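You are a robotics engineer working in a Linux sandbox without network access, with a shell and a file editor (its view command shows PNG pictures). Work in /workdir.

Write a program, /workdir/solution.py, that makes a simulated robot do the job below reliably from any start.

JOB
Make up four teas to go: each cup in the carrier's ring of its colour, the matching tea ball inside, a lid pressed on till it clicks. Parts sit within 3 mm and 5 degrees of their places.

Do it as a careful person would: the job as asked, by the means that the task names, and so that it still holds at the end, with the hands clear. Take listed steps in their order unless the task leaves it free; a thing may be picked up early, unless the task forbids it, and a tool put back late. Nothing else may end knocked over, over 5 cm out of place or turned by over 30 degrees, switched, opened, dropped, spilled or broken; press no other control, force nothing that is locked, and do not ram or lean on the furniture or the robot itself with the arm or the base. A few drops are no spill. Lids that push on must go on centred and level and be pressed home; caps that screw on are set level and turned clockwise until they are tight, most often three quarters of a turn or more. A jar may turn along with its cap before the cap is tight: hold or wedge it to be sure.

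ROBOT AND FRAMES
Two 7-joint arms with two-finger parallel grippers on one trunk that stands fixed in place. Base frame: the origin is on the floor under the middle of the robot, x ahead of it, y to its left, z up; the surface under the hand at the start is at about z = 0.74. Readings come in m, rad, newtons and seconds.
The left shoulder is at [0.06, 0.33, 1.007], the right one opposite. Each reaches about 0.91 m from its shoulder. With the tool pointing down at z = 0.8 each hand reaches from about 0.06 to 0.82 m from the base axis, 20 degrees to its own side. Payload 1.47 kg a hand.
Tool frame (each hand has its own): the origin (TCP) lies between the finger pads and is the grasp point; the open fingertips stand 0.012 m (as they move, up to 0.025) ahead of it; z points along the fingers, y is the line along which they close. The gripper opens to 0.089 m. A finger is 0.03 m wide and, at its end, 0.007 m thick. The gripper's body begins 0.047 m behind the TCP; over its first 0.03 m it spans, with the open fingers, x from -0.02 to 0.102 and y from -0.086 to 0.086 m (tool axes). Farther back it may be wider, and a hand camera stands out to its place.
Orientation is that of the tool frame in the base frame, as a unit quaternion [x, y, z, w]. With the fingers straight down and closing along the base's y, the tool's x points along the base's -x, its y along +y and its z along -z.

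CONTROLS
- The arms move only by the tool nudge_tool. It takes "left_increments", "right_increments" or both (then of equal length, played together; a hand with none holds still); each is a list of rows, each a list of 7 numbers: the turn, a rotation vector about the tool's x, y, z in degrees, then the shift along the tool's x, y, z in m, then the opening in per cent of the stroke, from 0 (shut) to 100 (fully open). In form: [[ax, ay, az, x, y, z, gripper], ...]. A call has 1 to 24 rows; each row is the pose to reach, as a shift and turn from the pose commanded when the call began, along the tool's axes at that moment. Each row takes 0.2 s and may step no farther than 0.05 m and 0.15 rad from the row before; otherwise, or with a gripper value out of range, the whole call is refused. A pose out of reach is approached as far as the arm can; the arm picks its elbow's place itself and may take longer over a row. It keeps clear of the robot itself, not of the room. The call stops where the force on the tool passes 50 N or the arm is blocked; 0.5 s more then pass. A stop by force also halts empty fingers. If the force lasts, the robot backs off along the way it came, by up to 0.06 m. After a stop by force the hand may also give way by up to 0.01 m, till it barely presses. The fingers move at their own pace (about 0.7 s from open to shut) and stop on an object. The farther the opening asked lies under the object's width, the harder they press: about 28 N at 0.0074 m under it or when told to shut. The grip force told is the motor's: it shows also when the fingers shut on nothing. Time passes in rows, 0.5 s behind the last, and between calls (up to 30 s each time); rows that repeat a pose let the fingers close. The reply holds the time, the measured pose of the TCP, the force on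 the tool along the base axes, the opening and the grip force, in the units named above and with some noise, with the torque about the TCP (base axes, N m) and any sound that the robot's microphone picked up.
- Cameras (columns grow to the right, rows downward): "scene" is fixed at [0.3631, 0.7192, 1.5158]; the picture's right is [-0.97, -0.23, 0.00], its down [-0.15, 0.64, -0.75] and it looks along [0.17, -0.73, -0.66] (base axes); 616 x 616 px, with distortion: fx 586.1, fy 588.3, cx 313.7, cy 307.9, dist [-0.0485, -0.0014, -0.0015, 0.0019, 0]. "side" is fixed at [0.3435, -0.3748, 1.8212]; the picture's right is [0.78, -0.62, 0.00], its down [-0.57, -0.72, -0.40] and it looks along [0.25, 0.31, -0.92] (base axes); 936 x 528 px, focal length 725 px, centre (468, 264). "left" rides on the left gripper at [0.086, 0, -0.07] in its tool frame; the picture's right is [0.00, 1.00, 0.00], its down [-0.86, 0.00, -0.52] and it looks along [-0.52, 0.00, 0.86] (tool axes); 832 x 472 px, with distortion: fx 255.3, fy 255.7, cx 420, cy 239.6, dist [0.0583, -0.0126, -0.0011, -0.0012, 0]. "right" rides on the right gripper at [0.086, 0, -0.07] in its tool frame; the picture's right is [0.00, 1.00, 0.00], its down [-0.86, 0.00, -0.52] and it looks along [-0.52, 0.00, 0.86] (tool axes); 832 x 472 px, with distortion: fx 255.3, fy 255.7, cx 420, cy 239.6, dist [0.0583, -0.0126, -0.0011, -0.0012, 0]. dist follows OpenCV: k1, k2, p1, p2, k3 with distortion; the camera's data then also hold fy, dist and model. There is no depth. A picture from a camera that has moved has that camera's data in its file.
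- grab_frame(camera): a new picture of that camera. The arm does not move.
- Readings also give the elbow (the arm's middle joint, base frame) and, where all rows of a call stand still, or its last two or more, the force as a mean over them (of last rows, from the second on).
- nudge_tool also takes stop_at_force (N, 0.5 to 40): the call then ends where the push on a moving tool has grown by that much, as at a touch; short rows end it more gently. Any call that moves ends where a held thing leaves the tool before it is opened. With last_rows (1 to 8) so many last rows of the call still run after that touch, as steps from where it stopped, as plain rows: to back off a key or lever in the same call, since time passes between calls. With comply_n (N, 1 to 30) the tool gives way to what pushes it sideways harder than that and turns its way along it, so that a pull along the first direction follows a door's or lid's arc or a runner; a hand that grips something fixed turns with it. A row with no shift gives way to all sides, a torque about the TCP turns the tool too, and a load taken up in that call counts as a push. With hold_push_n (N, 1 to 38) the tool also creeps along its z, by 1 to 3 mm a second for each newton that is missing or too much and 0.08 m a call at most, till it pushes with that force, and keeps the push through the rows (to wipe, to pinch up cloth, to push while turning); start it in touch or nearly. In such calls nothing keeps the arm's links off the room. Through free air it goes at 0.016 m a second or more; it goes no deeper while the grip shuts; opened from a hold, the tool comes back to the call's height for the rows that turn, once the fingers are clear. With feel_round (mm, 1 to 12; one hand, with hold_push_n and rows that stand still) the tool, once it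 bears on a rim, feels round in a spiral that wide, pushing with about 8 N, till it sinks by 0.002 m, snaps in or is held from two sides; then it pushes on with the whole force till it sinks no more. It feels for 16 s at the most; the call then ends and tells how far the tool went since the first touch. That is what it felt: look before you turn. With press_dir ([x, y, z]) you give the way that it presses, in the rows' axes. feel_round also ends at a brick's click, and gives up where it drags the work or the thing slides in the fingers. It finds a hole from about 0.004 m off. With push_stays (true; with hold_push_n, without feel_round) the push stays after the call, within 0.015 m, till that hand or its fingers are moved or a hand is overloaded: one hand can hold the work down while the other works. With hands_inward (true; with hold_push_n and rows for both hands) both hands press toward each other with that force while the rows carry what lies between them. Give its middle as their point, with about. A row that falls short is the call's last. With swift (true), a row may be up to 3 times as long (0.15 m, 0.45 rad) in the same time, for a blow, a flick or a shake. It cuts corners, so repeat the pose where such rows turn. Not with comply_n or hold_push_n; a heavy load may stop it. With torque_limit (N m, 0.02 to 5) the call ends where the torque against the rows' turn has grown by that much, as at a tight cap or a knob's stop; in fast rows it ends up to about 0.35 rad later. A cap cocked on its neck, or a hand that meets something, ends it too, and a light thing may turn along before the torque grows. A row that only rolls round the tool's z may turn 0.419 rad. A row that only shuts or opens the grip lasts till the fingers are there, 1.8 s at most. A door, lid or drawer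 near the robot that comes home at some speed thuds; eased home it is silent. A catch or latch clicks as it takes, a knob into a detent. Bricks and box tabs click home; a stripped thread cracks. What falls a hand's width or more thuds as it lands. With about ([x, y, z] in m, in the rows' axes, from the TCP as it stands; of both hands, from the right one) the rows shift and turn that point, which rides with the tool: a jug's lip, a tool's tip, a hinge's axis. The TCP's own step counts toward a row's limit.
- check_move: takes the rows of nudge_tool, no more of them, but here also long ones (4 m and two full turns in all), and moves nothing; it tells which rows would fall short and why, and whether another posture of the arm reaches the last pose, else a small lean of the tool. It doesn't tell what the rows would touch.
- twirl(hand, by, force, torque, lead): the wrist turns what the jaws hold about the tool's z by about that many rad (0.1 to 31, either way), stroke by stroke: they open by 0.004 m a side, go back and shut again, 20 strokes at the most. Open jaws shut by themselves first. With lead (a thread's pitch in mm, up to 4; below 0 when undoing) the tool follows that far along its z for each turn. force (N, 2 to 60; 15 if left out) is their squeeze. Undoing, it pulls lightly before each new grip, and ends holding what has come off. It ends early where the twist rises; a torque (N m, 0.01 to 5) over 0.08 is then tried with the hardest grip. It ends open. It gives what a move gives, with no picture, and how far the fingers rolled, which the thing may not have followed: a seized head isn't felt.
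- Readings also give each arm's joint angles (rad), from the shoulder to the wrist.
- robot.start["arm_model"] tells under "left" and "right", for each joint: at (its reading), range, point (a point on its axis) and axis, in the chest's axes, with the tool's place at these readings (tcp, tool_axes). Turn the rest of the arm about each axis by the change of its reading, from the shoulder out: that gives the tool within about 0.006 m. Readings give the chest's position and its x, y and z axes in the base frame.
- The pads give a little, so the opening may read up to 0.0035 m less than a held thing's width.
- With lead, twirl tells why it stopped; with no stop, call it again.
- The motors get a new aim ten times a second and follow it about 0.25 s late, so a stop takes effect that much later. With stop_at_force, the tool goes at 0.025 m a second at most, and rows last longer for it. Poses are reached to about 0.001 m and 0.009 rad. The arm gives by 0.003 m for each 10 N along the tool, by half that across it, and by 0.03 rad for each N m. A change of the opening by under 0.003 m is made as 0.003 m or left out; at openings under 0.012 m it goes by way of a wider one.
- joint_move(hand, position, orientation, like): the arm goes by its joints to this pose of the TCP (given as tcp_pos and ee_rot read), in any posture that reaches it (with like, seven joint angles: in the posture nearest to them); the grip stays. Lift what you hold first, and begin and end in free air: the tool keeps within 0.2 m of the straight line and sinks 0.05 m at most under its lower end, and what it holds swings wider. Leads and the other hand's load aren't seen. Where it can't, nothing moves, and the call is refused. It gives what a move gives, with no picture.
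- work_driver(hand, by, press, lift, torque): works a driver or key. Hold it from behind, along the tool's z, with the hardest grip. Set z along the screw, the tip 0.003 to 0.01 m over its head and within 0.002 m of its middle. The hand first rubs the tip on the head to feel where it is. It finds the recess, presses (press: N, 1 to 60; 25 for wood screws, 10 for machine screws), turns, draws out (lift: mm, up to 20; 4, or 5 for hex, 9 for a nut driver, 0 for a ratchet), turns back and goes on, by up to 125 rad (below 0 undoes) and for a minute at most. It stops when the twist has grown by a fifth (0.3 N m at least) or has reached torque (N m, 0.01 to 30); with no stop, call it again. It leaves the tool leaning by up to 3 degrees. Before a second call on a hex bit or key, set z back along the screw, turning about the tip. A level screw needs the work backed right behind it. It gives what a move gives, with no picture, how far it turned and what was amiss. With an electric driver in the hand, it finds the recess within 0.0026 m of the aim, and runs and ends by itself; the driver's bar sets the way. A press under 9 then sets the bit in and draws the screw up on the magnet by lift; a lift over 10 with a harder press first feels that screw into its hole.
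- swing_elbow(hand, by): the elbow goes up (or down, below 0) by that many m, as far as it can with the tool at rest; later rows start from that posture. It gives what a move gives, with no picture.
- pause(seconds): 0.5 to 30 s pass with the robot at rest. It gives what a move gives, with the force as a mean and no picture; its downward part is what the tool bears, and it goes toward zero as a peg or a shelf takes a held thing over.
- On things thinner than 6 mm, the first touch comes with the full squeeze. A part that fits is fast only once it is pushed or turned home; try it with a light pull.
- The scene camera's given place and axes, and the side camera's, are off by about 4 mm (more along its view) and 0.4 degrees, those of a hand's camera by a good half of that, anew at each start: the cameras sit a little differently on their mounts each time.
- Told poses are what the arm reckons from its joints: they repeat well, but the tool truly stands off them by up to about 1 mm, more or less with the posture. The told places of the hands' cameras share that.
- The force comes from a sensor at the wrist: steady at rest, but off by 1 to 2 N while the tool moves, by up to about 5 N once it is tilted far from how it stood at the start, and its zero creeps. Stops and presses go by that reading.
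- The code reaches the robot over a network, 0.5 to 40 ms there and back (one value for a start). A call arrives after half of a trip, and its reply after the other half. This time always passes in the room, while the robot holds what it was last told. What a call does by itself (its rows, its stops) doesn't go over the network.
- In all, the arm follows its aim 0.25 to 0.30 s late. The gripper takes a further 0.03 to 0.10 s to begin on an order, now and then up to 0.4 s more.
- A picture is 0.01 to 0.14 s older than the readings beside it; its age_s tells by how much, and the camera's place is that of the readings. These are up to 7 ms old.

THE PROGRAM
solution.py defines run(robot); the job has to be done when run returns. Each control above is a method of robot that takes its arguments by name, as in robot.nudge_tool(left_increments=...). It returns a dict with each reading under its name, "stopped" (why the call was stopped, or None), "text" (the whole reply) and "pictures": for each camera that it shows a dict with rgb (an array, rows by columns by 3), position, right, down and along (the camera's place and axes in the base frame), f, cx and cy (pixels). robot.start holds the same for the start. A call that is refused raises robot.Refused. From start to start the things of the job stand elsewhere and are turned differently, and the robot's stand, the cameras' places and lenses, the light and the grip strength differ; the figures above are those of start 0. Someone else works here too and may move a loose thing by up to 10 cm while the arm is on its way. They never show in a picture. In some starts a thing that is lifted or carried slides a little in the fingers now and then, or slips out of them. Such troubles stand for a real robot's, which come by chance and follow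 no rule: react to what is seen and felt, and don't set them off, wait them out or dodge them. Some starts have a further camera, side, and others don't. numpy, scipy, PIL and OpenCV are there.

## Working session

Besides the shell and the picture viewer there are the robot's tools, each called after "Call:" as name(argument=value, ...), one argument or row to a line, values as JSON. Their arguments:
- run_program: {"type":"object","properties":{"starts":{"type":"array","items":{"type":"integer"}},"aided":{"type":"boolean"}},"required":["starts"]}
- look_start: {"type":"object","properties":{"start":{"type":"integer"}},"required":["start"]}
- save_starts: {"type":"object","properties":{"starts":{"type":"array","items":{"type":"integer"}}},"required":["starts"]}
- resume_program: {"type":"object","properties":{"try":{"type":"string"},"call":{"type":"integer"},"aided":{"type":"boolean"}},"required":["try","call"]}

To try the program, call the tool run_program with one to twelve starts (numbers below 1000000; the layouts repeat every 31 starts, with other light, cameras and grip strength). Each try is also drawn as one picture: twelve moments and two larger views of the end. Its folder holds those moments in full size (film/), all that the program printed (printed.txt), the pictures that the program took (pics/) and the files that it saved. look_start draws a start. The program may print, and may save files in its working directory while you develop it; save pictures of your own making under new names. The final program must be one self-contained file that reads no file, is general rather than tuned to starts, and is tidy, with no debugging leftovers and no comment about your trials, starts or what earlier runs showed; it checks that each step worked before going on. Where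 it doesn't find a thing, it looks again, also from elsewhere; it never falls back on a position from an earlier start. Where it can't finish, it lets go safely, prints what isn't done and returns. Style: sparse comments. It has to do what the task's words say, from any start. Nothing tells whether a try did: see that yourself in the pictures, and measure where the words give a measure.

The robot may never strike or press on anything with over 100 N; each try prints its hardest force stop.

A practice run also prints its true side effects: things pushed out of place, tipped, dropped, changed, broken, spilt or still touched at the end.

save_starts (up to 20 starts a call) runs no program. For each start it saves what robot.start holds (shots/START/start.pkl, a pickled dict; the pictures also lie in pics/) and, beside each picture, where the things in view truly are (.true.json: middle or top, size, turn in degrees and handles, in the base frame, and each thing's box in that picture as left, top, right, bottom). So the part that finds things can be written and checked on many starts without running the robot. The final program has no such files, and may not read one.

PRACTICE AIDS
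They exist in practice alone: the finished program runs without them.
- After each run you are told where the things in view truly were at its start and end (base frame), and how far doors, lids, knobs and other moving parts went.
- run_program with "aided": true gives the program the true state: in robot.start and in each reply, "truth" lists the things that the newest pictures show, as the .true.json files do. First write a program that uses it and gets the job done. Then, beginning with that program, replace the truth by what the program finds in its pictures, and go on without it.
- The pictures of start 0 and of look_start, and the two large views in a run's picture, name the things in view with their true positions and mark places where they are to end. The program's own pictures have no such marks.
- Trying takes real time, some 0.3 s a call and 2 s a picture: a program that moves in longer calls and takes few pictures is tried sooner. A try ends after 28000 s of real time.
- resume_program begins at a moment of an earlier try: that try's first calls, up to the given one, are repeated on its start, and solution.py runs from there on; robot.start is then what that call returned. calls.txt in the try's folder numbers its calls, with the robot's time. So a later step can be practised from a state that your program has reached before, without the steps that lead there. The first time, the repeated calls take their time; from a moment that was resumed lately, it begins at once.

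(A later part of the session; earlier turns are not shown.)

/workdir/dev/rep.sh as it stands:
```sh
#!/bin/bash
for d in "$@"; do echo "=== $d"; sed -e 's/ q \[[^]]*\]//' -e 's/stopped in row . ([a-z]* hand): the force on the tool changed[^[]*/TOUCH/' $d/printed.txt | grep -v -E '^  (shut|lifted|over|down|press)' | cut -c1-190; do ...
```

Call:
run_program(
  starts=[3,6,16],
  aided=true,
)

```text
start 3: the program ran to its end; ended at 299 s after 226 calls; force stops 0; side effects: none; picture: runs/007_start3/film.png
truly, at the start (base frame, m): red cup middle [0.408, -0.272, 0.776], turned 82.0 degrees; red tea ball middle [0.569, 0.375, 0.754], turned 90.0 degrees; yellow cup middle [0.359, 0.027, 0.776], turned 131.0 degrees; yellow tea ball middle [0.903, -0.182, 0.754], turned 47.0 degrees; green cup middle [0.556, -0.235, 0.776], turned -102.0 degrees; green tea ball middle [0.631, 0.383, 0.754], turned 118.0 degrees; blue cup middle [0.45, 0.393, 0.776], turned 22.0 degrees; blue tea ball middle [0.551, -0.39, 0.754], turned 38.0 degrees; cup lid middle [0.444, 0.129, 0.751], turned 106.0 degrees; cup lid middle [0.777, -0.386, 0.751], turned -11.0 degrees; cup lid middle [0.593, 0.244, 0.751], turned 97.0 degrees; cup lid middle [0.677, -0.244, 0.751], turned 130.0 degrees; cup carrier middle [0.605, 0.0, 0.758], turned -90.0 degrees; leaflet middle [0.849, 0.075, 0.873], turned -86.0 degrees
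truly, at the end (base frame, m): red cup middle [0.655, 0.046, 0.78], turned 88.0 degrees; red tea ball middle [0.655, 0.046, 0.763], turned 87.0 degrees; yellow cup middle [0.654, -0.048, 0.78], turned 122.0 degrees; yellow tea ball middle [0.661, -0.356, 0.754], turned -29.0 degrees; green cup middle [0.559, 0.047, 0.78], turned -89.0 degrees; green tea ball middle [0.559, 0.047, 0.763], turned 115.0 degrees; blue cup middle [0.559, -0.048, 0.78], turned -26.0 degrees; blue tea ball middle [0.557, -0.055, 0.763], turned 46.0 degrees; cup lid middle [0.559, 0.047, 0.821], turned 105.0 degrees; cup lid middle [0.777, -0.386, 0.751], turned -11.0 degrees; cup lid middle [0.655, 0.046, 0.821], turned 92.0 degrees; cup lid middle [0.677, -0.244, 0.751], turned 130.0 degrees
1.8 -1.7 -2.8]  []
TROUBLE the right arm does not get to its pose
lid yellow right boss 0 0.31 None plan s 0.0
  OFF right [ 0.6317 -0.2638  0.8795] yt [185.   3.] w 0.0656 0.1 F [-0.2  0.2  0.3] q [-0.   1.3  1.4  0.4  1.8 -1.7 -2.9]  []
TROUBLE the right arm does not get to its pose
lid green left boss 0 0.22 None plan s 0.0
  shut left [0.4437 0.1291 0.7745] yt [152.   0.] w 0.0416 8.2 F [ 0.  -0.2  0.5] q [ 0.4  0.2  0.1  2.4 -0.   0.5  0. ]  []
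  lifted left [0.4436 0.1286 0.7944] yt [152.  -0.] w 0.0416 7.7 F [ 0.  -0.3  0.1] q [ 0.4  0.2  0.1  2.4 -0.   0.6  0. ]  []
  over left [0.5574 0.047  0.8661] yt [151.   0.] w 0.0475 27.8 F [ 0.   0.1 -0.3] q [ 0.5  0.4  0.   1.8 -0.   0.9  0. ]  []
  down [0.0008 0.0005 0.0009] left [0.5583 0.0473 0.845 ] yt [151.  -0.] w 0.0475 27.9 F [ 0.  -0.3  0.7] q [ 0.5  0.5  0.   1.8 -0.   0.9  0. ] stopped in row 2 (left hand): the force on the tool changed by as much as was asked; the c []
  press 12 [ 0.0012 -0.      0.0006] left [0.5587 0.0468 0.8447] yt [150.   0.] w 0.0475 28.4 F [-4.1  2.  12.6] q [ 0.5  0.5  0.   1.8 -0.   0.9  0. ]  []
  press 18 [ 0.0019 -0.0004  0.0008] left [0.5594 0.0464 0.8449] yt [151.   0.] w 0.0475 27.9 F [-4.8  3.  17.9] q [ 0.5  0.5  0.   1.8 -0.   0.9  0. ]  []
  press 22 [ 0.0025 -0.0007 -0.0007] left [0.56   0.0461 0.8434] yt [151.   1.] w 0.048 27.6 F [-5.   3.1 19.8] q [ 0.5  0.5  0.   1.8 -0.   0.9  0. ]  ['snap']
lid blue right boss 0 0.31 None plan s 0.0
  OFF right [ 0.6171 -0.2765  0.8986] yt [183.   0.] w 0.0656 0.1 F [ 0.   0.3 -0.1] q [-0.1  1.2  1.   0.5  2.2 -1.6 -2.9]  []
TROUBLE the right arm does not get to its pose
lid blue right boss 0 0.31 None plan s 0.0
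  OFF right [ 0.6224 -0.272   0.8941] yt [184.   1.] w 0.0656 0.1 F [0.  0.  0.1] q [-0.1  1.3  1.2  0.5  2.1 -1.6 -2.8]  []
TROUBLE the right arm does not get to its pose
lid blue right boss 0 0.31 None plan s 0.0
  OFF right [ 0.6268 -0.2665  0.8875] yt [185.   2.] w 0.0656 0.1 F [-0.1  0.1  0.2] q [-0.1  1.3  1.3  0.5  1.9 -1.6 -2.8]  []
TROUBLE the right arm does not get to its pose
lid blue right boss 0 0.31 None plan s 0.0
  OFF right [ 0.6302 -0.2636  0.8828] yt [185.   3.] w 0.0656 0.1 F [0.1 0.3 0.3] q [-0.1  1.3  1.3  0.5  1.9 -1.6 -2.8]  []
TROUBLE the right arm does not get to its pose
lid blue right boss 0 0.31 None plan s 0.0
  OFF right [ 0.6317 -0.2619  0.8773] yt [186.   3.] w 0.0656 0.1 F [0.  0.1 0.1] q [-0.1  1.3  1.4  0.5  1.8 -1.6 -2.8]  []
TROUBLE the right arm does not get to its pose

start 6: the program ran to its end; ended at 326 s after 219 calls; force stops 0; side effects: none; picture: runs/007_start6/film.png
truly, at the start (base frame, m): red cup middle [0.609, -0.176, 0.776], turned 59.0 degrees; red tea ball middle [0.529, 0.076, 0.754], turned 90.0 degrees; yellow cup middle [0.741, 0.385, 0.776], turned -124.0 degrees; yellow tea ball middle [0.568, 0.023, 0.754], turned -125.0 degrees; green cup middle [0.733, -0.142, 0.776], turned -160.0 degrees; green tea ball middle [0.542, 0.121, 0.754], turned 91.0 degrees; blue cup middle [0.75, 0.508, 0.776], turned -66.0 degrees; blue tea ball middle [0.81, -0.356, 0.754], turned 11.0 degrees; cup lid middle [0.627, 0.271, 0.751], turned -16.0 degrees; cup lid middle [0.661, -0.292, 0.751], turned 9.0 degrees; cup lid middle [0.822, 0.27, 0.751], turned -52.0 degrees; cup lid middle [0.884, -0.261, 0.751], turned 101.0 degrees; cup carrier middle [0.705, 0.05, 0.758], turned -90.0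 degrees
truly, at the end (base frame, m): red cup middle [0.757, 0.098, 0.78], turned 59.0 degrees; red tea ball middle [0.757, 0.097, 0.763], turned 160.0 degrees; yellow cup middle [0.758, 0.004, 0.78], turned -171.0 degrees; yellow tea ball middle [0.758, 0.003, 0.763], turned -111.0 degrees; green cup middle [0.662, 0.098, 0.78], turned -155.0 degrees; green tea ball middle [0.661, 0.098, 0.763], turned 94.0 degrees; blue cup middle [0.661, 0.003, 0.78], turned -124.0 degrees; blue tea ball middle [0.66, 0.004, 0.763], turned 19.0 degrees; cup lid middle [0.662, 0.098, 0.821], turned -17.0 degrees; cup lid middle [0.661, 0.003, 0.821], turned 20.0 degrees; cup lid middle [0.757, 0.098, 0.821], turned -49.0 degrees; cup lid middle [0.758, 0.004, 0.821], turned 114.0 degrees
w 0.048 26.4 F [-6.4 -2.7 16.6] q [ 0.6  1.  -0.3  1.   0.4  0.9 -0.2]  []
  press 22 [ 0.0023  0.0006 -0.001 ] right [0.757  0.0032 0.8475] yt [205.  19.] w 0.048 26.8 F [-6.2 -3.  19.9] q [ 0.6  1.  -0.3  1.   0.4  0.9 -0.2]  ['snap']
lid green left boss 0 0.29 None plan s 0.0
  shut left [0.6267 0.2712 0.7737] yt [174.  -0.] w 0.0416 7.8 F [0.  0.  0.2] q [ 0.4  0.6 -0.4  1.8  0.3  0.8 -0.2]  []
  lifted left [0.6266 0.271  0.7936] yt [174.  -0.] w 0.0416 7.9 F [ 0.1 -0.2 -0.2] q [ 0.4  0.6 -0.4  1.8  0.3  0.8 -0.2]  []
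  over left [0.6586 0.0978 0.8659] yt [174.  -0.] w 0.0467 20.7 F [ 0.  -0.1  0. ] q [ 0.6  0.7 -0.3  1.3  0.2  1.1  0.1]  []
  down [-0.      0.0006  0.0007] left [0.6586 0.0984 0.8446] yt [174.  -0.] w 0.048 27.3 F [0.5 0.3 0.9] q [ 0.6  0.7 -0.3  1.4  0.3  1.1  0.1] stopped in row 3 (left hand): the force on the tool changed by as much as was asked; the c []
  press 12 [ 0.0018 -0.0001  0.0005] left [0.6604 0.0977 0.8444] yt [174.   0.] w 0.048 27.9 F [-4.   1.2 12.4] q [ 0.6  0.7 -0.3  1.4  0.3  1.1  0.1]  []
  press 18 [ 0.0019 -0.0002  0.0004] left [0.6605 0.0976 0.8443] yt [174.   0.] w 0.048 27.8 F [-5.3  1.3 17.7] q [ 0.6  0.7 -0.3  1.4  0.3  1.1  0.1]  []
  press 22 [ 0.0032 -0.0007 -0.0015] left [0.6618 0.0971 0.8424] yt [174.   0.] w 0.048 27.8 F [-5.   1.9 19.9] q [ 0.6  0.7 -0.3  1.4  0.3  1.1  0.1]  ['snap']
lid blue right boss 0 0.3 None plan s 0.0
  shut right [ 0.6609 -0.2923  0.7746] yt [184.  -0.] w 0.0416 8.3 F [-0.9 -0.1  0.2] q [ 0.5  0.8 -0.6  1.6  0.5  0.9 -0.3]  []
  lifted right [ 0.6614 -0.2928  0.7945] yt [184.  -0.] w 0.0416 8.2 F [-0.8 -0.3 -0.5] q [ 0.6  0.8 -0.6  1.6  0.5  0.9 -0.3]  []
  over right [0.6586 0.003  0.8681] yt [194.   0.] w 0.0472 20.2 F [-1.3 -0.1 -0.2] q [ 0.8  0.9 -0.5  1.   0.4  1.3  0.1]  []
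  down [0.0004 0.0002 0.0013] right [0.6611 0.0033 0.8454] yt [194.  -0.] w 0.048 26.4 F [-0.5  0.   0.7] q [ 0.8  1.  -0.5  1.   0.4  1.3  0.1] stopped in row 3 (right hand): the force on the tool changed by as much as was asked; the  []
  press 12 [0.0013 0.0003 0.0009] right [0.662  0.0034 0.845 ] yt [194.   0.] w 0.048 26.1 F [-4.4 -2.1 11.9] q [ 0.8  1.  -0.5  1.   0.4  1.2  0.1]  []
  press 18 [0.0018 0.0005 0.001 ] right [0.6625 0.0036 0.8451] yt [194.   0.] w 0.048 26.8 F [-5.6 -3.  17.2] q [ 0.8  1.  -0.5  1.   0.4  1.3  0.1]  []
  press 22 [ 0.0025  0.0007 -0.0006] right [0.6632 0.0038 0.8435] yt [194.   0.] w 0.048 26.7 F [-6.1 -3.  19.7] q [ 0.8  1.  -0.5  1.   0.4  1.2  0.1]  ['snap']

start 16: the program ran to its end; ended at 318 s after 222 calls; force stops 0; side effects: none; picture: runs/007_start16/film.png
truly, at the start (base frame, m): red cup middle [0.683, -0.238, 0.776], turned 76.0 degrees; red tea ball middle [0.728, 0.234, 0.754], turned -122.0 degrees; yellow cup middle [0.932, 0.26, 0.776], turned 121.0 degrees; yellow tea ball middle [0.764, -0.156, 0.754], turned -91.0 degrees; green cup middle [0.804, -0.024, 0.776], turned -86.0 degrees; green tea ball middle [0.71, 0.172, 0.754], turned -58.0 degrees; blue cup middle [0.383, 0.065, 0.776], turned -2.0 degrees; blue tea ball middle [0.482, -0.177, 0.754], turned 4.0 degrees; cup lid middle [0.609, 0.268, 0.751], turned -84.0 degrees; cup lid middle [0.382, -0.166, 0.751], turned -43.0 degrees; cup lid middle [0.551, 0.41, 0.751], turned 36.0 degrees; cup lid middle [0.726, -0.375, 0.751], turned 151.0 degrees; cup carrier middle [0.655, 0.0, 0.758], turned -90.0 degrees
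truly, at the end (base frame, m): red cup middle [0.707, 0.046, 0.78], turned 82.0 degrees; red tea ball middle [0.707, 0.046, 0.763], turned -124.0 degrees; yellow cup middle [0.706, -0.047, 0.78], turned 73.0 degrees; yellow tea ball middle [0.707, -0.047, 0.763], turned -96.0 degrees; green cup middle [0.611, 0.047, 0.78], turned -83.0 degrees; green tea ball middle [0.612, 0.048, 0.763], turned -57.0 degrees; blue cup middle [0.611, -0.049, 0.78], turned -12.0 degrees; blue tea ball middle [0.611, -0.049, 0.763], turned 10.0 degrees; cup lid middle [0.707, 0.046, 0.821], turned -87.0 degrees; cup lid middle [0.611, 0.047, 0.821], turned -36.0 degrees; cup lid middle [0.611, -0.049, 0.821], turned 22.0 degrees; cup lid middle [0.706, -0.047, 0.821], turned 154.0 degrees
.8] q [ 0.5  0.9 -0.1  1.1  0.   1.   0.3]  []
  press 22 [ 0.0027  0.0008 -0.001 ] right [ 0.7044 -0.0469  0.8431] yt [188.   6.] w 0.0484 24.3 F [-5.3 -2.9 21.3] q [ 0.5  0.9 -0.1  1.1  0.   1.   0.3]  ['snap']
lid green right boss 0 0.18 None plan s 0.0
  shut right [ 0.3827 -0.166   0.7746] yt [207.  -0.] w 0.0424 6.6 F [-0.6 -0.2  1.3] q [ 0.5  0.1 -0.   2.6  0.   0.4 -0. ]  []
  lifted right [ 0.3826 -0.166   0.7942] yt [207.  -0.] w 0.0424 7.0 F [-0.5 -0.1 -0.8] q [ 0.5 -0.  -0.   2.6  0.   0.5 -0. ]  []
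  over right [0.6096 0.0473 0.8658] yt [214.  -0.] w 0.0476 21.7 F [-0.2 -0.3 -0.5] q [ 0.6  0.8  0.   1.2 -0.   1.2  0. ]  []
  down [ 0.0001 -0.0001  0.0018] right [0.6107 0.0462 0.8456] yt [214.   0.] w 0.0484 23.3 F [-0.3  0.2  0.1] q [ 0.6  0.8  0.   1.2 -0.   1.1  0. ] stopped in row 2 (right hand): the force on the tool changed by as much as was asked; the  []
  press 12 [0.0013 0.0011 0.0017] right [0.6119 0.0474 0.8455] yt [214.   0.] w 0.0484 23.9 F [-3.6 -2.2 12.3] q [ 0.6  0.8  0.   1.2 -0.   1.1  0. ]  []
  press 18 [0.0017 0.0016 0.0017] right [0.6123 0.0479 0.8455] yt [214.   1.] w 0.0484 23.6 F [-5.8 -3.2 18.5] q [ 0.6  0.8  0.   1.2 -0.   1.1  0. ]  []
  press 22 [0.002  0.0026 0.0001] right [0.6126 0.0489 0.8439] yt [214.   1.] w 0.0484 23.1 F [-6.1 -3.  20.2] q [ 0.6  0.8  0.   1.2 -0.   1.1  0. ]  ['snap']
lid blue left boss 0 0.25 None plan s 0.0
  shut left [0.5518 0.4093 0.7746] yt [189.  -0.] w 0.0416 6.9 F [-0.1  0.2  1.8] q [-0.1  0.4 -0.1  2.1  0.   0.6 -0. ]  []
  lifted left [0.5516 0.4094 0.7938] yt [189.  -0.] w 0.0416 7.4 F [-0.1  0.3 -0.2] q [-0.1  0.4 -0.1  2.1  0.   0.7 -0. ]  []
  over left [ 0.6118 -0.047   0.8653] yt [176.  -0.] w 0.0464 17.6 F [-0.1  0.3  0. ] q [ 0.5  0.8  0.2  1.2 -0.1  1.2  0.6]  []
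  down [-0.0002 -0.0002  0.0013] left [ 0.6106 -0.0471  0.8456] yt [175.   0.] w 0.0476 22.4 F [0.  0.2 0.9] q [ 0.5  0.8  0.2  1.2 -0.1  1.1  0.6] stopped in row 3 (left hand): the force on the tool changed by as much as was asked; the c []
  press 12 [ 0.0012 -0.001   0.0009] left [ 0.612  -0.0479  0.8452] yt [175.   1.] w 0.048 22.3 F [-1.9  1.2 11.6] q [ 0.5  0.8  0.2  1.2 -0.1  1.1  0.6]  []
  press 18 [ 0.0014 -0.001   0.0008] left [ 0.6122 -0.0479  0.8451] yt [175.   1.] w 0.048 22.5 F [-4.8  3.1 17.9] q [ 0.5  0.8  0.2  1.2 -0.1  1.1  0.6]  []
  press 22 [ 0.0018 -0.002  -0.001 ] left [ 0.6126 -0.0489  0.8433] yt [175.   1.] w 0.048 22.7 F [-4.7  3.6 20. ] q [ 0.5  0.8  0.2  1.2 -0.1  1.1  0.6]  ['snap']
```

```bash
cd /workdir; dev/rep.sh $(ls -d runs/* | tail -3)
```

```text
=== runs/007_start16
red cup red right rim 15 0.58 None plan s 0.1
yellow cup yellow left rim 50 3.02 [0.72 0.33 0.74] plan s 0.4
     truth differs: yellow cup [0.9312 0.2603 0.7583] [0.933 0.262 0.759] tilt 1 [0.758, 0.832]
yellow cup yellow left rim 15 0.59 None plan s 0.0
green cup green right rim 30 1.12 None plan s 0.2
blue cup blue left rim 0 0.22 None plan s 0.1
red ball red left knob 4 0.55 None plan s 0.1
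yellow ball yellow right knob 8 0.78 None plan s 0.1
green ball green left knob 0 0.33 None plan s 0.1
blue ball blue right knob 0 0.22 None plan s 0.1
lid red left boss 5 0.45 None plan s 0.0
     truth differs: red cup [0.702 0.047 0.744] [0.705 0.046 0.744] tilt 0 [0.744, 0.816]
     truth differs: red ball [0.702  0.047  0.7485] [0.706  0.046  0.7485] tilt 0 [0.749, 0.778]
lid yellow right boss 5 0.51 None plan s 0.0
     truth differs: lid [ 0.726 -0.375  0.74 ] [ 0.724 -0.333  0.74 ] tilt 0 [0.74, 0.762]
  MOVED right [ 0.7256 -0.3747  0.8154] yt [176.   5.] w 0.066 0.1 F [-0.6  0.  -1.2]  []
lid yellow right boss 5 0.51 None plan s 0.0
     truth differs: lid [ 0.724 -0.333  0.74 ] [ 0.723 -0.316  0.74 ] tilt 0 [0.74, 0.762]
  MOVED right [ 0.7244 -0.3336  0.8163] yt [180.   5.] w 0.066 0.0 F [-0.2 -0.2 -0.6]  []
lid yellow right boss 5 0.51 None plan s 0.0
lid green right boss 0 0.18 None plan s 0.0
lid blue left boss 0 0.25 None plan s 0.0
=== runs/007_start3
red cup red right rim 8 0.32 None plan s 0.1
yellow cup yellow right rim 0 0.24 None plan s 0.1
green cup green right rim 0 0.25 None plan s 0.0
blue cup blue left rim 0 0.2 None plan s 0.0
red ball red left knob 0 0.26 None plan s 0.0
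yellow ball yellow right body 58 3.33 [ 0.66 -0.36  0.74] plan s 0.7
     truth differs: yellow ball [ 0.6604 -0.3588  0.7399] [ 0.661  -0.356   0.7395] tilt 0 [0.74, 0.769]
yellow ball yellow right knob 0 0.3 None plan s 0.0
  OFF right [ 0.6586 -0.3539  0.8744] yt [172.   8.] w 0.0244 0.0 F [-0.6 -0.2  0.5]  []
TROUBLE the right arm does not get to its pose
yellow ball yellow right knob 0 0.3 None plan s 0.0
  OFF right [ 0.6544 -0.3548  0.8756] yt [172.   7.] w 0.0244 0.0 F [-0.2  0.1  0. ]  []
TROUBLE the right arm does not get to its pose
yellow ball yellow right knob 0 0.3 None plan s 0.0
  OFF right [ 0.6503 -0.3549  0.8753] yt [173.   7.] w 0.0244 0.1 F [-0.1  0.2  0. ]  []
TROUBLE the right arm does not get to its pose
yellow ball yellow right knob 0 0.3 None plan s 0.0
  OFF right [ 0.6477 -0.3551  0.8751] yt [174.   6.] w 0.0244 0.0 F [-0.2  0.2  0. ]  []
TROUBLE the right arm does not get to its pose
green ball green left knob 0 0.29 None plan s 0.0
blue ball blue right knob 0 0.25 None plan s 0.0
  OFF right [ 0.5564 -0.0585  0.8783] yt [180.   0.] w 0.0079 28.3 F [-0.1 -0.3 -0.1]  []
TROUBLE the right arm does not get to its pose
     truth differs: blue ball [ 0.556  -0.054   0.8295] [ 0.556  -0.055   0.7485] tilt 0 [0.749, 0.778]
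TROUBLE no way to take the blue ball
TROUBLE no way to take the blue ball
TROUBLE no way to take the blue ball
TROUBLE no way to take the blue ball
lid red left boss 0 0.27 None plan s 0.0
lid yellow right boss 0 0.31 None plan s 0.0
  OFF right [ 0.6176 -0.278   0.8983] yt [183.   0.] w 0.0656 0.0 F [-0.1 -0.2  0.3]  []
TROUBLE the right arm does not get to its pose
lid yellow right boss 0 0.31 None plan s 0.0
  OFF right [ 0.6229 -0.2735  0.893 ] yt [184.   1.] w 0.0656 0.0 F [ 0.1 -0.1  0.1]  []
TROUBLE the right arm does not get to its pose
lid yellow right boss 0 0.31 None plan s 0.0
  OFF right [ 0.6269 -0.2686  0.8874] yt [185.   2.] w 0.0656 0.1 F [0.  0.1 0.1]  []
TROUBLE the right arm does not get to its pose
lid yellow right boss 0 0.31 None plan s 0.0
  OFF right [ 0.6305 -0.2653  0.8828] yt [185.   3.] w 0.0656 0.2 F [-0.3  0.   0.2]  []
TROUBLE the right arm does not get to its pose
lid yellow right boss 0 0.31 None plan s 0.0
  OFF right [ 0.6317 -0.2638  0.8795] yt [185.   3.] w 0.0656 0.1 F [-0.2  0.2  0.3]  []
TROUBLE the right arm does not get to its pose
lid green left boss 0 0.22 None plan s 0.0
lid blue right boss 0 0.31 None plan s 0.0
  OFF right [ 0.6171 -0.2765  0.8986] yt [183.   0.] w 0.0656 0.1 F [ 0.   0.3 -0.1]  []
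TROUBLE the right arm does not get to its pose
lid blue right boss 0 0.31 None plan s 0.0
  OFF right [ 0.6224 -0.272   0.8941] yt [184.   1.] w 0.0656 0.1 F [0.  0.  0.1]  []
TROUBLE the right arm does not get to its pose
lid blue right boss 0 0.31 None plan s 0.0
  OFF right [ 0.6268 -0.2665  0.8875] yt [185.   2.] w 0.0656 0.1 F [-0.1  0.1  0.2]  []
TROUBLE the right arm does not get to its pose
lid blue right boss 0 0.31 None plan s 0.0
  OFF right [ 0.6302 -0.2636  0.8828] yt [185.   3.] w 0.0656 0.1 F [0.1 0.3 0.3]  []
TROUBLE the right arm does not get to its pose
lid blue right boss 0 0.31 None plan s 0.0
  OFF right [ 0.6317 -0.2619  0.8773] yt [186.   3.] w 0.0656 0.1 F [0.  0.1 0.1]  []
TROUBLE the right arm does not get to its pose
=== runs/007_start6
red cup red left rim 15 0.64 None plan s 0.1
     truth differs: red cup [ 0.609 -0.176  0.74 ] [ 0.61  -0.092  0.74 ] tilt 0 [0.74, 0.812]
  MOVED left [ 0.6064 -0.1758  0.8506] yt [137.  15.] w 0.08 0.1 F [0.  0.2 0. ]  []
red cup red left rim 15 0.61 None plan s 0.1
yellow cup yellow left rim 22 0.83 None plan s 0.1
green cup green right rim 15 0.61 None plan s 0.0
blue cup blue left rim 8 0.5 None plan s 0.0
red ball red left knob 8 1.01 None plan s 0.5
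yellow ball yellow right knob 18 1.35 None plan s 0.2
     truth differs: yellow cup [0.753 0.003 0.744] [0.756 0.004 0.744] tilt 0 [0.744, 0.816]
green ball green left knob 0 0.26 None plan s 0.1
blue ball blue right knob 12 1.11 None plan s 0.0
lid red left boss 18 1.01 None plan s 0.0
lid yellow right boss 32 3.36 [ 0.72 -0.18  0.74] plan s 0.4
lid yellow right boss 18 1.09 None plan s 0.0
lid green left boss 0 0.29 None plan s 0.0
lid blue right boss 0 0.3 None plan s 0.0
```

```bash
cd /workdir
grep -A7 'body 58' runs/007_start3/printed.txt | sed -e 's/stopped in.*//' | cut -c1-170; grep -m2 OFF runs/007_start3/printed.txt; grep -A4 'rim 50' runs/007_start16/printed.txt | sed -e 's/stopped in.*//'| cut -c1-170;  grep -A8 'rim 50' runs/007_start16/printed.txt | tail -3| sed -e 's/stopped in.*//'| cut -c1-170; grep -n -E 'nudge|swing' runs/007_start16/calls.txt | awk '{print $1,$2}' | tr '\n' ' ' | cut -c1-10; sed -n 140,175p runs/007_start16/calls.txt | tr '\n' ';'
```

```text
yellow ball yellow right body 58 3.33 [ 0.66 -0.36  0.74] plan s 0.7
  shut right [ 0.8927 -0.1889  0.7679] yt [214.  58.] w 0.0253 28.0 F [-1.9  0.9  1. ] q [-0.   1.3  0.4  0.8  1.1  0.2 -1.6]  []
  lifted right [ 0.8931 -0.1895  0.7878] yt [214.  58.] w 0.0253 27.9 F [-1.9  0.8  0.8] q [-0.   1.3  0.3  0.9  1.1  0.2 -1.6]  []
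  over right [ 0.6505 -0.3496  0.7978] yt [137.  58.] w 0.0253 28.0 F [-2.9  0.6 -0.2] q [-0.5  1.4  1.2  1.7  0.8 -1.7 -1. ]  []
  down [ 0.0004  0.0011 -0.0001] right [ 0.6519 -0.3494  0.7672] yt [137.  58.] w 0.0249 27.8 F [-2.9  0.6  0. ] q [-0.4  1.4  1.   1.7  0.8 -1.6 -0.9] 
     truth differs: yellow ball [ 0.6604 -0.3588  0.7399] [ 0.661  -0.356   0.7395] tilt 0 [0.74, 0.769]
yellow ball yellow right knob 0 0.3 None plan s 0.0
  OFF right [ 0.6586 -0.3539  0.8744] yt [172.   8.] w 0.0244 0.0 F [-0.6 -0.2  0.5] q [-0.2  1.3  1.2  0.5  1.9 -1.5 -2.7]  []
  OFF right [ 0.6586 -0.3539  0.8744] yt [172.   8.] w 0.0244 0.0 F [-0.6 -0.2  0.5] q [-0.2  1.3  1.2  0.5  1.9 -1.5 -2.7]  []
  OFF right [ 0.6544 -0.3548  0.8756] yt [172.   7.] w 0.0244 0.0 F [-0.2  0.1  0. ] q [-0.3  1.4  1.5  0.6  1.7 -1.6 -2.7]  []
yellow cup yellow left rim 50 3.02 [0.72 0.33 0.74] plan s 0.4
  shut left [0.9301 0.2607 0.8126] yt [175.  50.] w 0.0548 8.0 F [0.1 1.2 3.8] q [ 0.   1.4  0.1  0.7 -0.2  0.2  0.1]  []
     truth differs: yellow cup [0.9312 0.2603 0.7583] [0.933 0.262 0.759] tilt 1 [0.758, 0.832]
  lifted left [0.9293 0.2611 0.8309] yt [175.  50.] w 0.0548 8.2 F [0.1 0.5 1.3] q [ 0.   1.3  0.1  0.7 -0.2  0.2  0.1]  []
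  over left [0.7164 0.3279 0.8427] yt [172.  50.] w 0.0548 8.5 F [0.1 0.4 1.2] q [-0.2  0.6  0.1  2.1 -0.3 -0.4  0.1]  []
yellow cup yellow left rim 15 0.59 None plan s 0.0
  shut left [0.7185 0.3305 0.8129] yt [180.  15.] w 0.0552 8.1 F [-0.6  0.4  2.8] q [-0.3  0.7  0.3  1.7 -0.3  0.6  0.2]  []
  lifted left [0.7185 0.3303 0.832 ] yt [180.  15.] w 0.0552 7.9 F [ 0.2  0.2 -0.2] q [-0.3  0.6  0.3  1.7 -0.3  0.6  0.2]  []
1:1 5.4 2:
140 202.7 s nudge_tool;141 206.5 s nudge_tool;142 208.7 s nudge_tool;143 210.2 s nudge_tool;144 210.2 s grab_frame;145 213.2 s nudge_tool;146 215.7 s nudge_tool;147 215.7 s grab_frame;148 216.7 s nudge_tool;149 218.8 s nudge_tool;150 220.9 s nudge_tool;151 222.0 s nudge_tool;152 222.0 s grab_frame;153 225.0 s nudge_tool;154 225.0 s grab_frame;155 226.0 s nudge_tool;156 227.5 s nudge_tool;157 228.8 s nudge_tool;158 230.2 s nudge_tool;159 231.5 s nudge_tool;160 232.9 s nudge_tool;161 235.2 s nudge_tool;162 236.4 s nudge_tool;163 236.4 s grab_frame;164 239.8 s nudge_tool;165 242.7 s nudge_tool;166 242.7 s grab_frame;167 244.3 s nudge_tool;168 244.3 s grab_frame;169 245.8 s nudge_tool;170 245.9 s grab_frame;171 248.0 s nudge_tool;172 249.6 s nudge_tool;173 250.7 s nudge_tool;174 250.7 s grab_frame;175 253.9 s nudge_tool;
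```

```bash
cd /workdir && ls -la . src dev runs && cat src/10_geometry.py
```

```text
.:
total 64
drwxr-xr-x  8 agent agent  4096 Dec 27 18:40 .
drwxr-xr-x 22 root  root   4096 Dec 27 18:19 ..
drwxr-xr-x  2 agent agent  4096 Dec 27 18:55 dev
drwxr-xr-x  2 agent agent  4096 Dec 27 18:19 pics
drwxr-xr-x 10 agent agent  4096 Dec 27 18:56 runs
drwxr-xr-x 22 agent agent  4096 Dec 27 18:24 shots
-rw-r--r--  1 agent agent 28163 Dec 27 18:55 solution.py
drwxr-xr-x  2 agent agent  4096 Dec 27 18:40 src
drwxr-xr-x  3 agent agent  4096 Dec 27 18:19 start0

dev:
total 32
drwxr-xr-x 2 agent agent 4096 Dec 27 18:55 .
drwxr-xr-x 8 agent agent 4096 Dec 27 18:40 ..
-rw-r--r-- 1 agent agent 5559 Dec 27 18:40 aided_job.py
-rw-r--r-- 1 agent agent 1672 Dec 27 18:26 base0.py
-rw-r--r-- 1 agent agent 2465 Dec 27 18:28 base1.py
-rw-r--r-- 1 agent agent 1409 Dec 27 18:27 cam0.py
-rwxr-xr-x 1 agent agent  235 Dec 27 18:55 rep.sh

runs:
total 40
drwxr-xr-x 10 agent agent 4096 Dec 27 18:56 .
drwxr-xr-x  8 agent agent 4096 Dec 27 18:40 ..
drwxr-xr-x  4 agent agent 4096 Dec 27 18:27 002_start0
drwxr-xr-x  4 agent agent 4096 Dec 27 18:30 003_start0
drwxr-xr-x  4 agent agent 4096 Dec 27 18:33 004_start0
drwxr-xr-x  4 agent agent 4096 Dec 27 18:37 005_start0
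drwxr-xr-x  4 agent agent 4096 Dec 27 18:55 006_start0
drwxr-xr-x  4 agent agent 4096 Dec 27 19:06 007_start16
drwxr-xr-x  4 agent agent 4096 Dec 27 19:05 007_start3
drwxr-xr-x  4 agent agent 4096 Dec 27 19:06 007_start6

src:
total 40
drwxr-xr-x 2 agent agent 4096 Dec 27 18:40 .
drwxr-xr-x 8 agent agent 4096 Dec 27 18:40 ..
-rw-r--r-- 1 agent agent 8386 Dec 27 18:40 10_geometry.py
-rw-r--r-- 1 agent agent 5313 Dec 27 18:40 20_arm.py
-rw-r--r-- 1 agent agent 8905 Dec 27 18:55 40_plan.py
"""Make up four teas to go: cups into the carrier, tea balls into the cups, lids pressed on."""
import itertools
from collections import namedtuple
from functools import lru_cache

import cv2
import numpy as np
from scipy.optimize import least_squares
from scipy.spatial.transform import Rotation

deg = np.radians
UP = np.array([0.0, 0.0, 1.0])
TABLE = 0.74

WOOD, WHITE, RED, GREEN, BLUE, YELLOW, DARK = range(7)
COLOURS = {RED: "red", GREEN: "green", BLUE: "blue", YELLOW: "yellow"}

# Each part is a stack of convex bodies of revolution: (white?, [(radius, height), ...]).
SHAPES = {
    "cup": [(False, [(0.0226, 0.002), (0.0296, 0.067)]),
            (True, [(0.0303, 0.067), (0.031, 0.0695), (0.0305, 0.072)])],
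    "ball": [(False, [(0.008, 0.0), (0.011, 0.003), (0.013, 0.010), (0.0115, 0.0175), (0.005, 0.0235)]),
             (False, [(0.003, 0.024), (0.0045, 0.029)])],
    "lid": [(True, [(0.0345, 0.0), (0.0325, 0.009)]),
            (True, [(0.0245, 0.009), (0.0238, 0.022)])],
}
HEIGHT = {"cup": 0.072, "ball": 0.029, "lid": 0.022}
RADIUS = {"cup": 0.031, "ball": 0.013, "lid": 0.0345}
CUP_FLOOR = 0.005
LID_SEAT = 0.066

CARRIER_HALF, CARRIER_TOP, CARRIER_FLOOR = 0.094, TABLE + 0.036, TABLE + 0.004
RING_PITCH, RING_INNER, RING_OUTER = 0.094, 0.029, 0.038
CARD_HALF, CARD_DEPTH, CARD_HEIGHT, CARD_LEAN = 0.21, 0.193, 0.265, deg(27)

STROKE = 0.0887
WRIST_BACK, WRIST_ASIDE = 0.247, 0.076
MAX_STRETCH, EASY_STRETCH = 0.6435, 0.62


class Trouble(Exception):
    """A step did not go as planned."""


def rotation(vector):
    return cv2.Rodrigues(np.asarray(vector, float))[0]


def turn_of(matrix):
    return Rotation.from_matrix(matrix).as_rotvec()


def unit(vector):
    return vector / np.linalg.norm(vector)


def heading(angle):
    return np.array([np.cos(angle), np.sin(angle), 0.0])


def apart(a, b):
    return float(np.hypot(a[0] - b[0], a[1] - b[1]))


def circle(centre, axis, radius, count):
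    u = unit(np.cross(axis, [1.0, 0, 0] if abs(axis[0]) < 0.8 else [0, 1.0, 0]))
    angle = np.arange(count)[:, None] * (2 * np.pi / count)
    return centre + radius * (np.cos(angle) * u + np.sin(angle) * np.cross(axis, u))


class Pose:
    """Tool pose with a level closing line; a positive tilt leans the fingers to the camera's side."""

    def __init__(self, p, yaw, tilt=0.0):
        self.p, self.yaw, self.tilt = np.array(p, float), float(yaw), float(tilt)
        cy, sy, ct, st = np.cos(yaw), np.sin(yaw), np.cos(tilt), np.sin(tilt)
        self.R = np.array([[-cy * ct, -sy, -cy * st], [-sy * ct, cy, -sy * st], [st, 0.0, -ct]])

    def moved(self, shift):
        return Pose(self.p + shift, self.yaw, self.tilt)

    def at_height(self, z):
        return Pose([self.p[0], self.p[1], z], self.yaw, self.tilt)

    def to_world(self, points):
        return self.p + points @ self.R.T

    def steps_to(self, other, stride, turn):
        swing = np.hypot(other.yaw - self.yaw, other.tilt - self.tilt)
        count = max(1, int(np.ceil(max(np.linalg.norm(other.p - self.p) / stride, swing / turn))))
        return [Pose(self.p + s * (other.p - self.p), self.yaw + s * (other.yaw - self.yaw),
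                     self.tilt + s * (other.tilt - self.tilt)) for s in np.arange(1, count + 1) / count]


class Thing:
    """A cup, ball or lid: the middle of its foot and its axis. `seat` is the ring that it has gone to."""

    def __init__(self, kind, colour, foot, axis=UP):
        self.kind, self.colour = kind, colour
        self.foot, self.axis = np.array(foot, float), np.array(axis, float)
        self.seat = None
        self.clicked = False

    def __str__(self):
        return "lid" if self.kind == "lid" else f"{COLOURS[self.colour]} {self.kind}"

    def placed(self, foot, axis=None):
        twin = Thing(self.kind, self.colour, foot, self.axis if axis is None else axis)
        twin.seat = self.seat
        return twin

    def at(self, height):
        return self.foot + height * self.axis

    @property
    def middle(self):
        return self.at(HEIGHT[self.kind] / 2)

    @property
    def upright(self):
        return self.axis[2] > np.cos(deg(15))

    def outline(self, count=12):
        return np.vstack([circle(self.at(h), self.axis, r, count)
                          for _, body in SHAPES[self.kind] for r, h in body])

    def distance(self, points):
        along = (points - self.foot) @ self.axis
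        radial = np.sqrt(np.maximum(((points - self.foot) ** 2).sum(-1) - along ** 2, 0))
        height = HEIGHT[self.kind]
        taper = {"cup": (0.023, 0.031), "ball": (0.013, 0.013), "lid": (0.037, 0.026)}[self.kind]
        return corner_distance(radial - np.interp(along, (0, height), taper),
                               np.abs(along - height / 2) - height / 2)


def corner_distance(*gaps):
    gaps = np.array(gaps)
    return np.linalg.norm(np.maximum(gaps, 0), axis=0) + np.minimum(gaps.max(0), 0)


class Fixture:
    """Something that stands flat on the table, with a frame of its own."""

    def __init__(self, x, y, yaw):
        self.place = np.array([x, y, yaw], float)
        self.origin, self.R = np.array([x, y, 0.0]), rotation(UP * yaw)

    def to_world(self, points):
        return self.origin + np.asarray(points) @ self.R.T

    def to_own(self, points):
        return (points - self.origin) @ self.R


class Carrier(Fixture):
    def __init__(self, x, y, yaw, corners):
        super().__init__(x, y, yaw)
        self.corners = corners

    def ring(self, colour, z=CARRIER_TOP):
        return self.to_world([*(np.array(self.corners[colour]) * RING_PITCH / 2), z])

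    def distance(self, points):
        x, y, z = self.to_own(points).T
        return corner_distance(np.abs(x) - CARRIER_HALF, np.abs(y) - CARRIER_HALF, z - CARRIER_TOP)


class Card(Fixture):
    """The instruction card; its frame lies in the middle of its front edge, x pointing into it."""

    def sheet(self, across, height):
        across, height = np.broadcast_arrays(across, height)
        return self.to_world(np.stack([height * np.tan(CARD_LEAN), across, TABLE + height], -1))

    def distance(self, points):
        x, y, z = self.to_own(points).T
        front = (z - TABLE) * np.sin(CARD_LEAN) - x * np.cos(CARD_LEAN)
        return corner_distance(np.maximum(front, np.maximum(x - CARD_DEPTH, z - TABLE - CARD_HEIGHT)),
                               np.abs(y) - CARD_HALF)


def fingertip(width):
    """How far the fingertips stand ahead of the TCP: they swing on 55 mm links."""
    return float(np.sqrt(0.055 ** 2 - (0.0355 - (STROKE - width) / 2) ** 2) - 0.030)


def hand_slabs(width):
    """The hand as slabs between two rectangles (x from, x to, y from, y to, z) in the tool frame."""
    tip, pad = fingertip(width), width / 2
    elbow = (np.interp(width, (0.008, 0.027, STROKE), (0.055, 0.063, 0.086)),
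             np.interp(width, (0.008, 0.027, STROKE), (-0.043, -0.047, -0.07)))
    finger = [((-0.0155, 0.0155, pad, pad + 0.007, tip), (-0.0155, 0.0155, pad, pad + 0.007, tip - 0.01)),
              ((-0.0155, 0.0155, pad, pad + 0.013, tip - 0.01), (-0.0155, 0.0155, pad, pad + 0.013, tip - 0.042)),
              ((-0.015, 0.015, pad + 0.002, pad + 0.014, tip - 0.042), (-0.015, 0.015, pad * 0.6, *elbow))]
    mirrored = [tuple((x0, x1, -y1, -y0, z) for x0, x1, y0, y1, z in slab) for slab in finger]
    return finger + mirrored + [
        ((-0.021, 0.021, -0.052, 0.052, -0.048), (-0.038, 0.038, -0.052, 0.052, -0.15)),
        ((-0.057, -0.03, -0.019, 0.019, -0.077), (-0.057, -0.03, -0.019, 0.019, -0.13)),
        ((0.07, 0.11, -0.02, 0.02, -0.06), (0.08, 0.112, -0.02, 0.02, -0.1)),
        ((0.08, 0.1, -0.01, 0.01, -0.1), (0.035, 0.055, -0.01, 0.01, -0.16)),
        ((-0.046, 0.046, -0.046, 0.046, -0.15), (-0.05, 0.05, -0.05, 0.05, -0.3))]


@lru_cache(maxsize=64)
def hand_points(width):
    points = []
    for near, far in hand_slabs(width):
        near, far = np.array(near), np.array(far)
        gap = 0.011 if near[4] > -0.04 else 0.02 if near[4] > -0.14 else 0.035
        for s in np.linspace(0, 1, int(np.linalg.norm(far - near) / gap) + 2):
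            x0, x1, y0, y1, z = near + s * (far - near)
            xs, ys = np.linspace(x0, x1, int((x1 - x0) / gap) + 2), np.linspace(y0, y1, int((y1 - y0) / gap) + 2)
            points += [(x, y, z) for x in xs for y in ys if s == 0 or x in (x0, x1) or y in (y0, y1)]
    return np.array(points)
```

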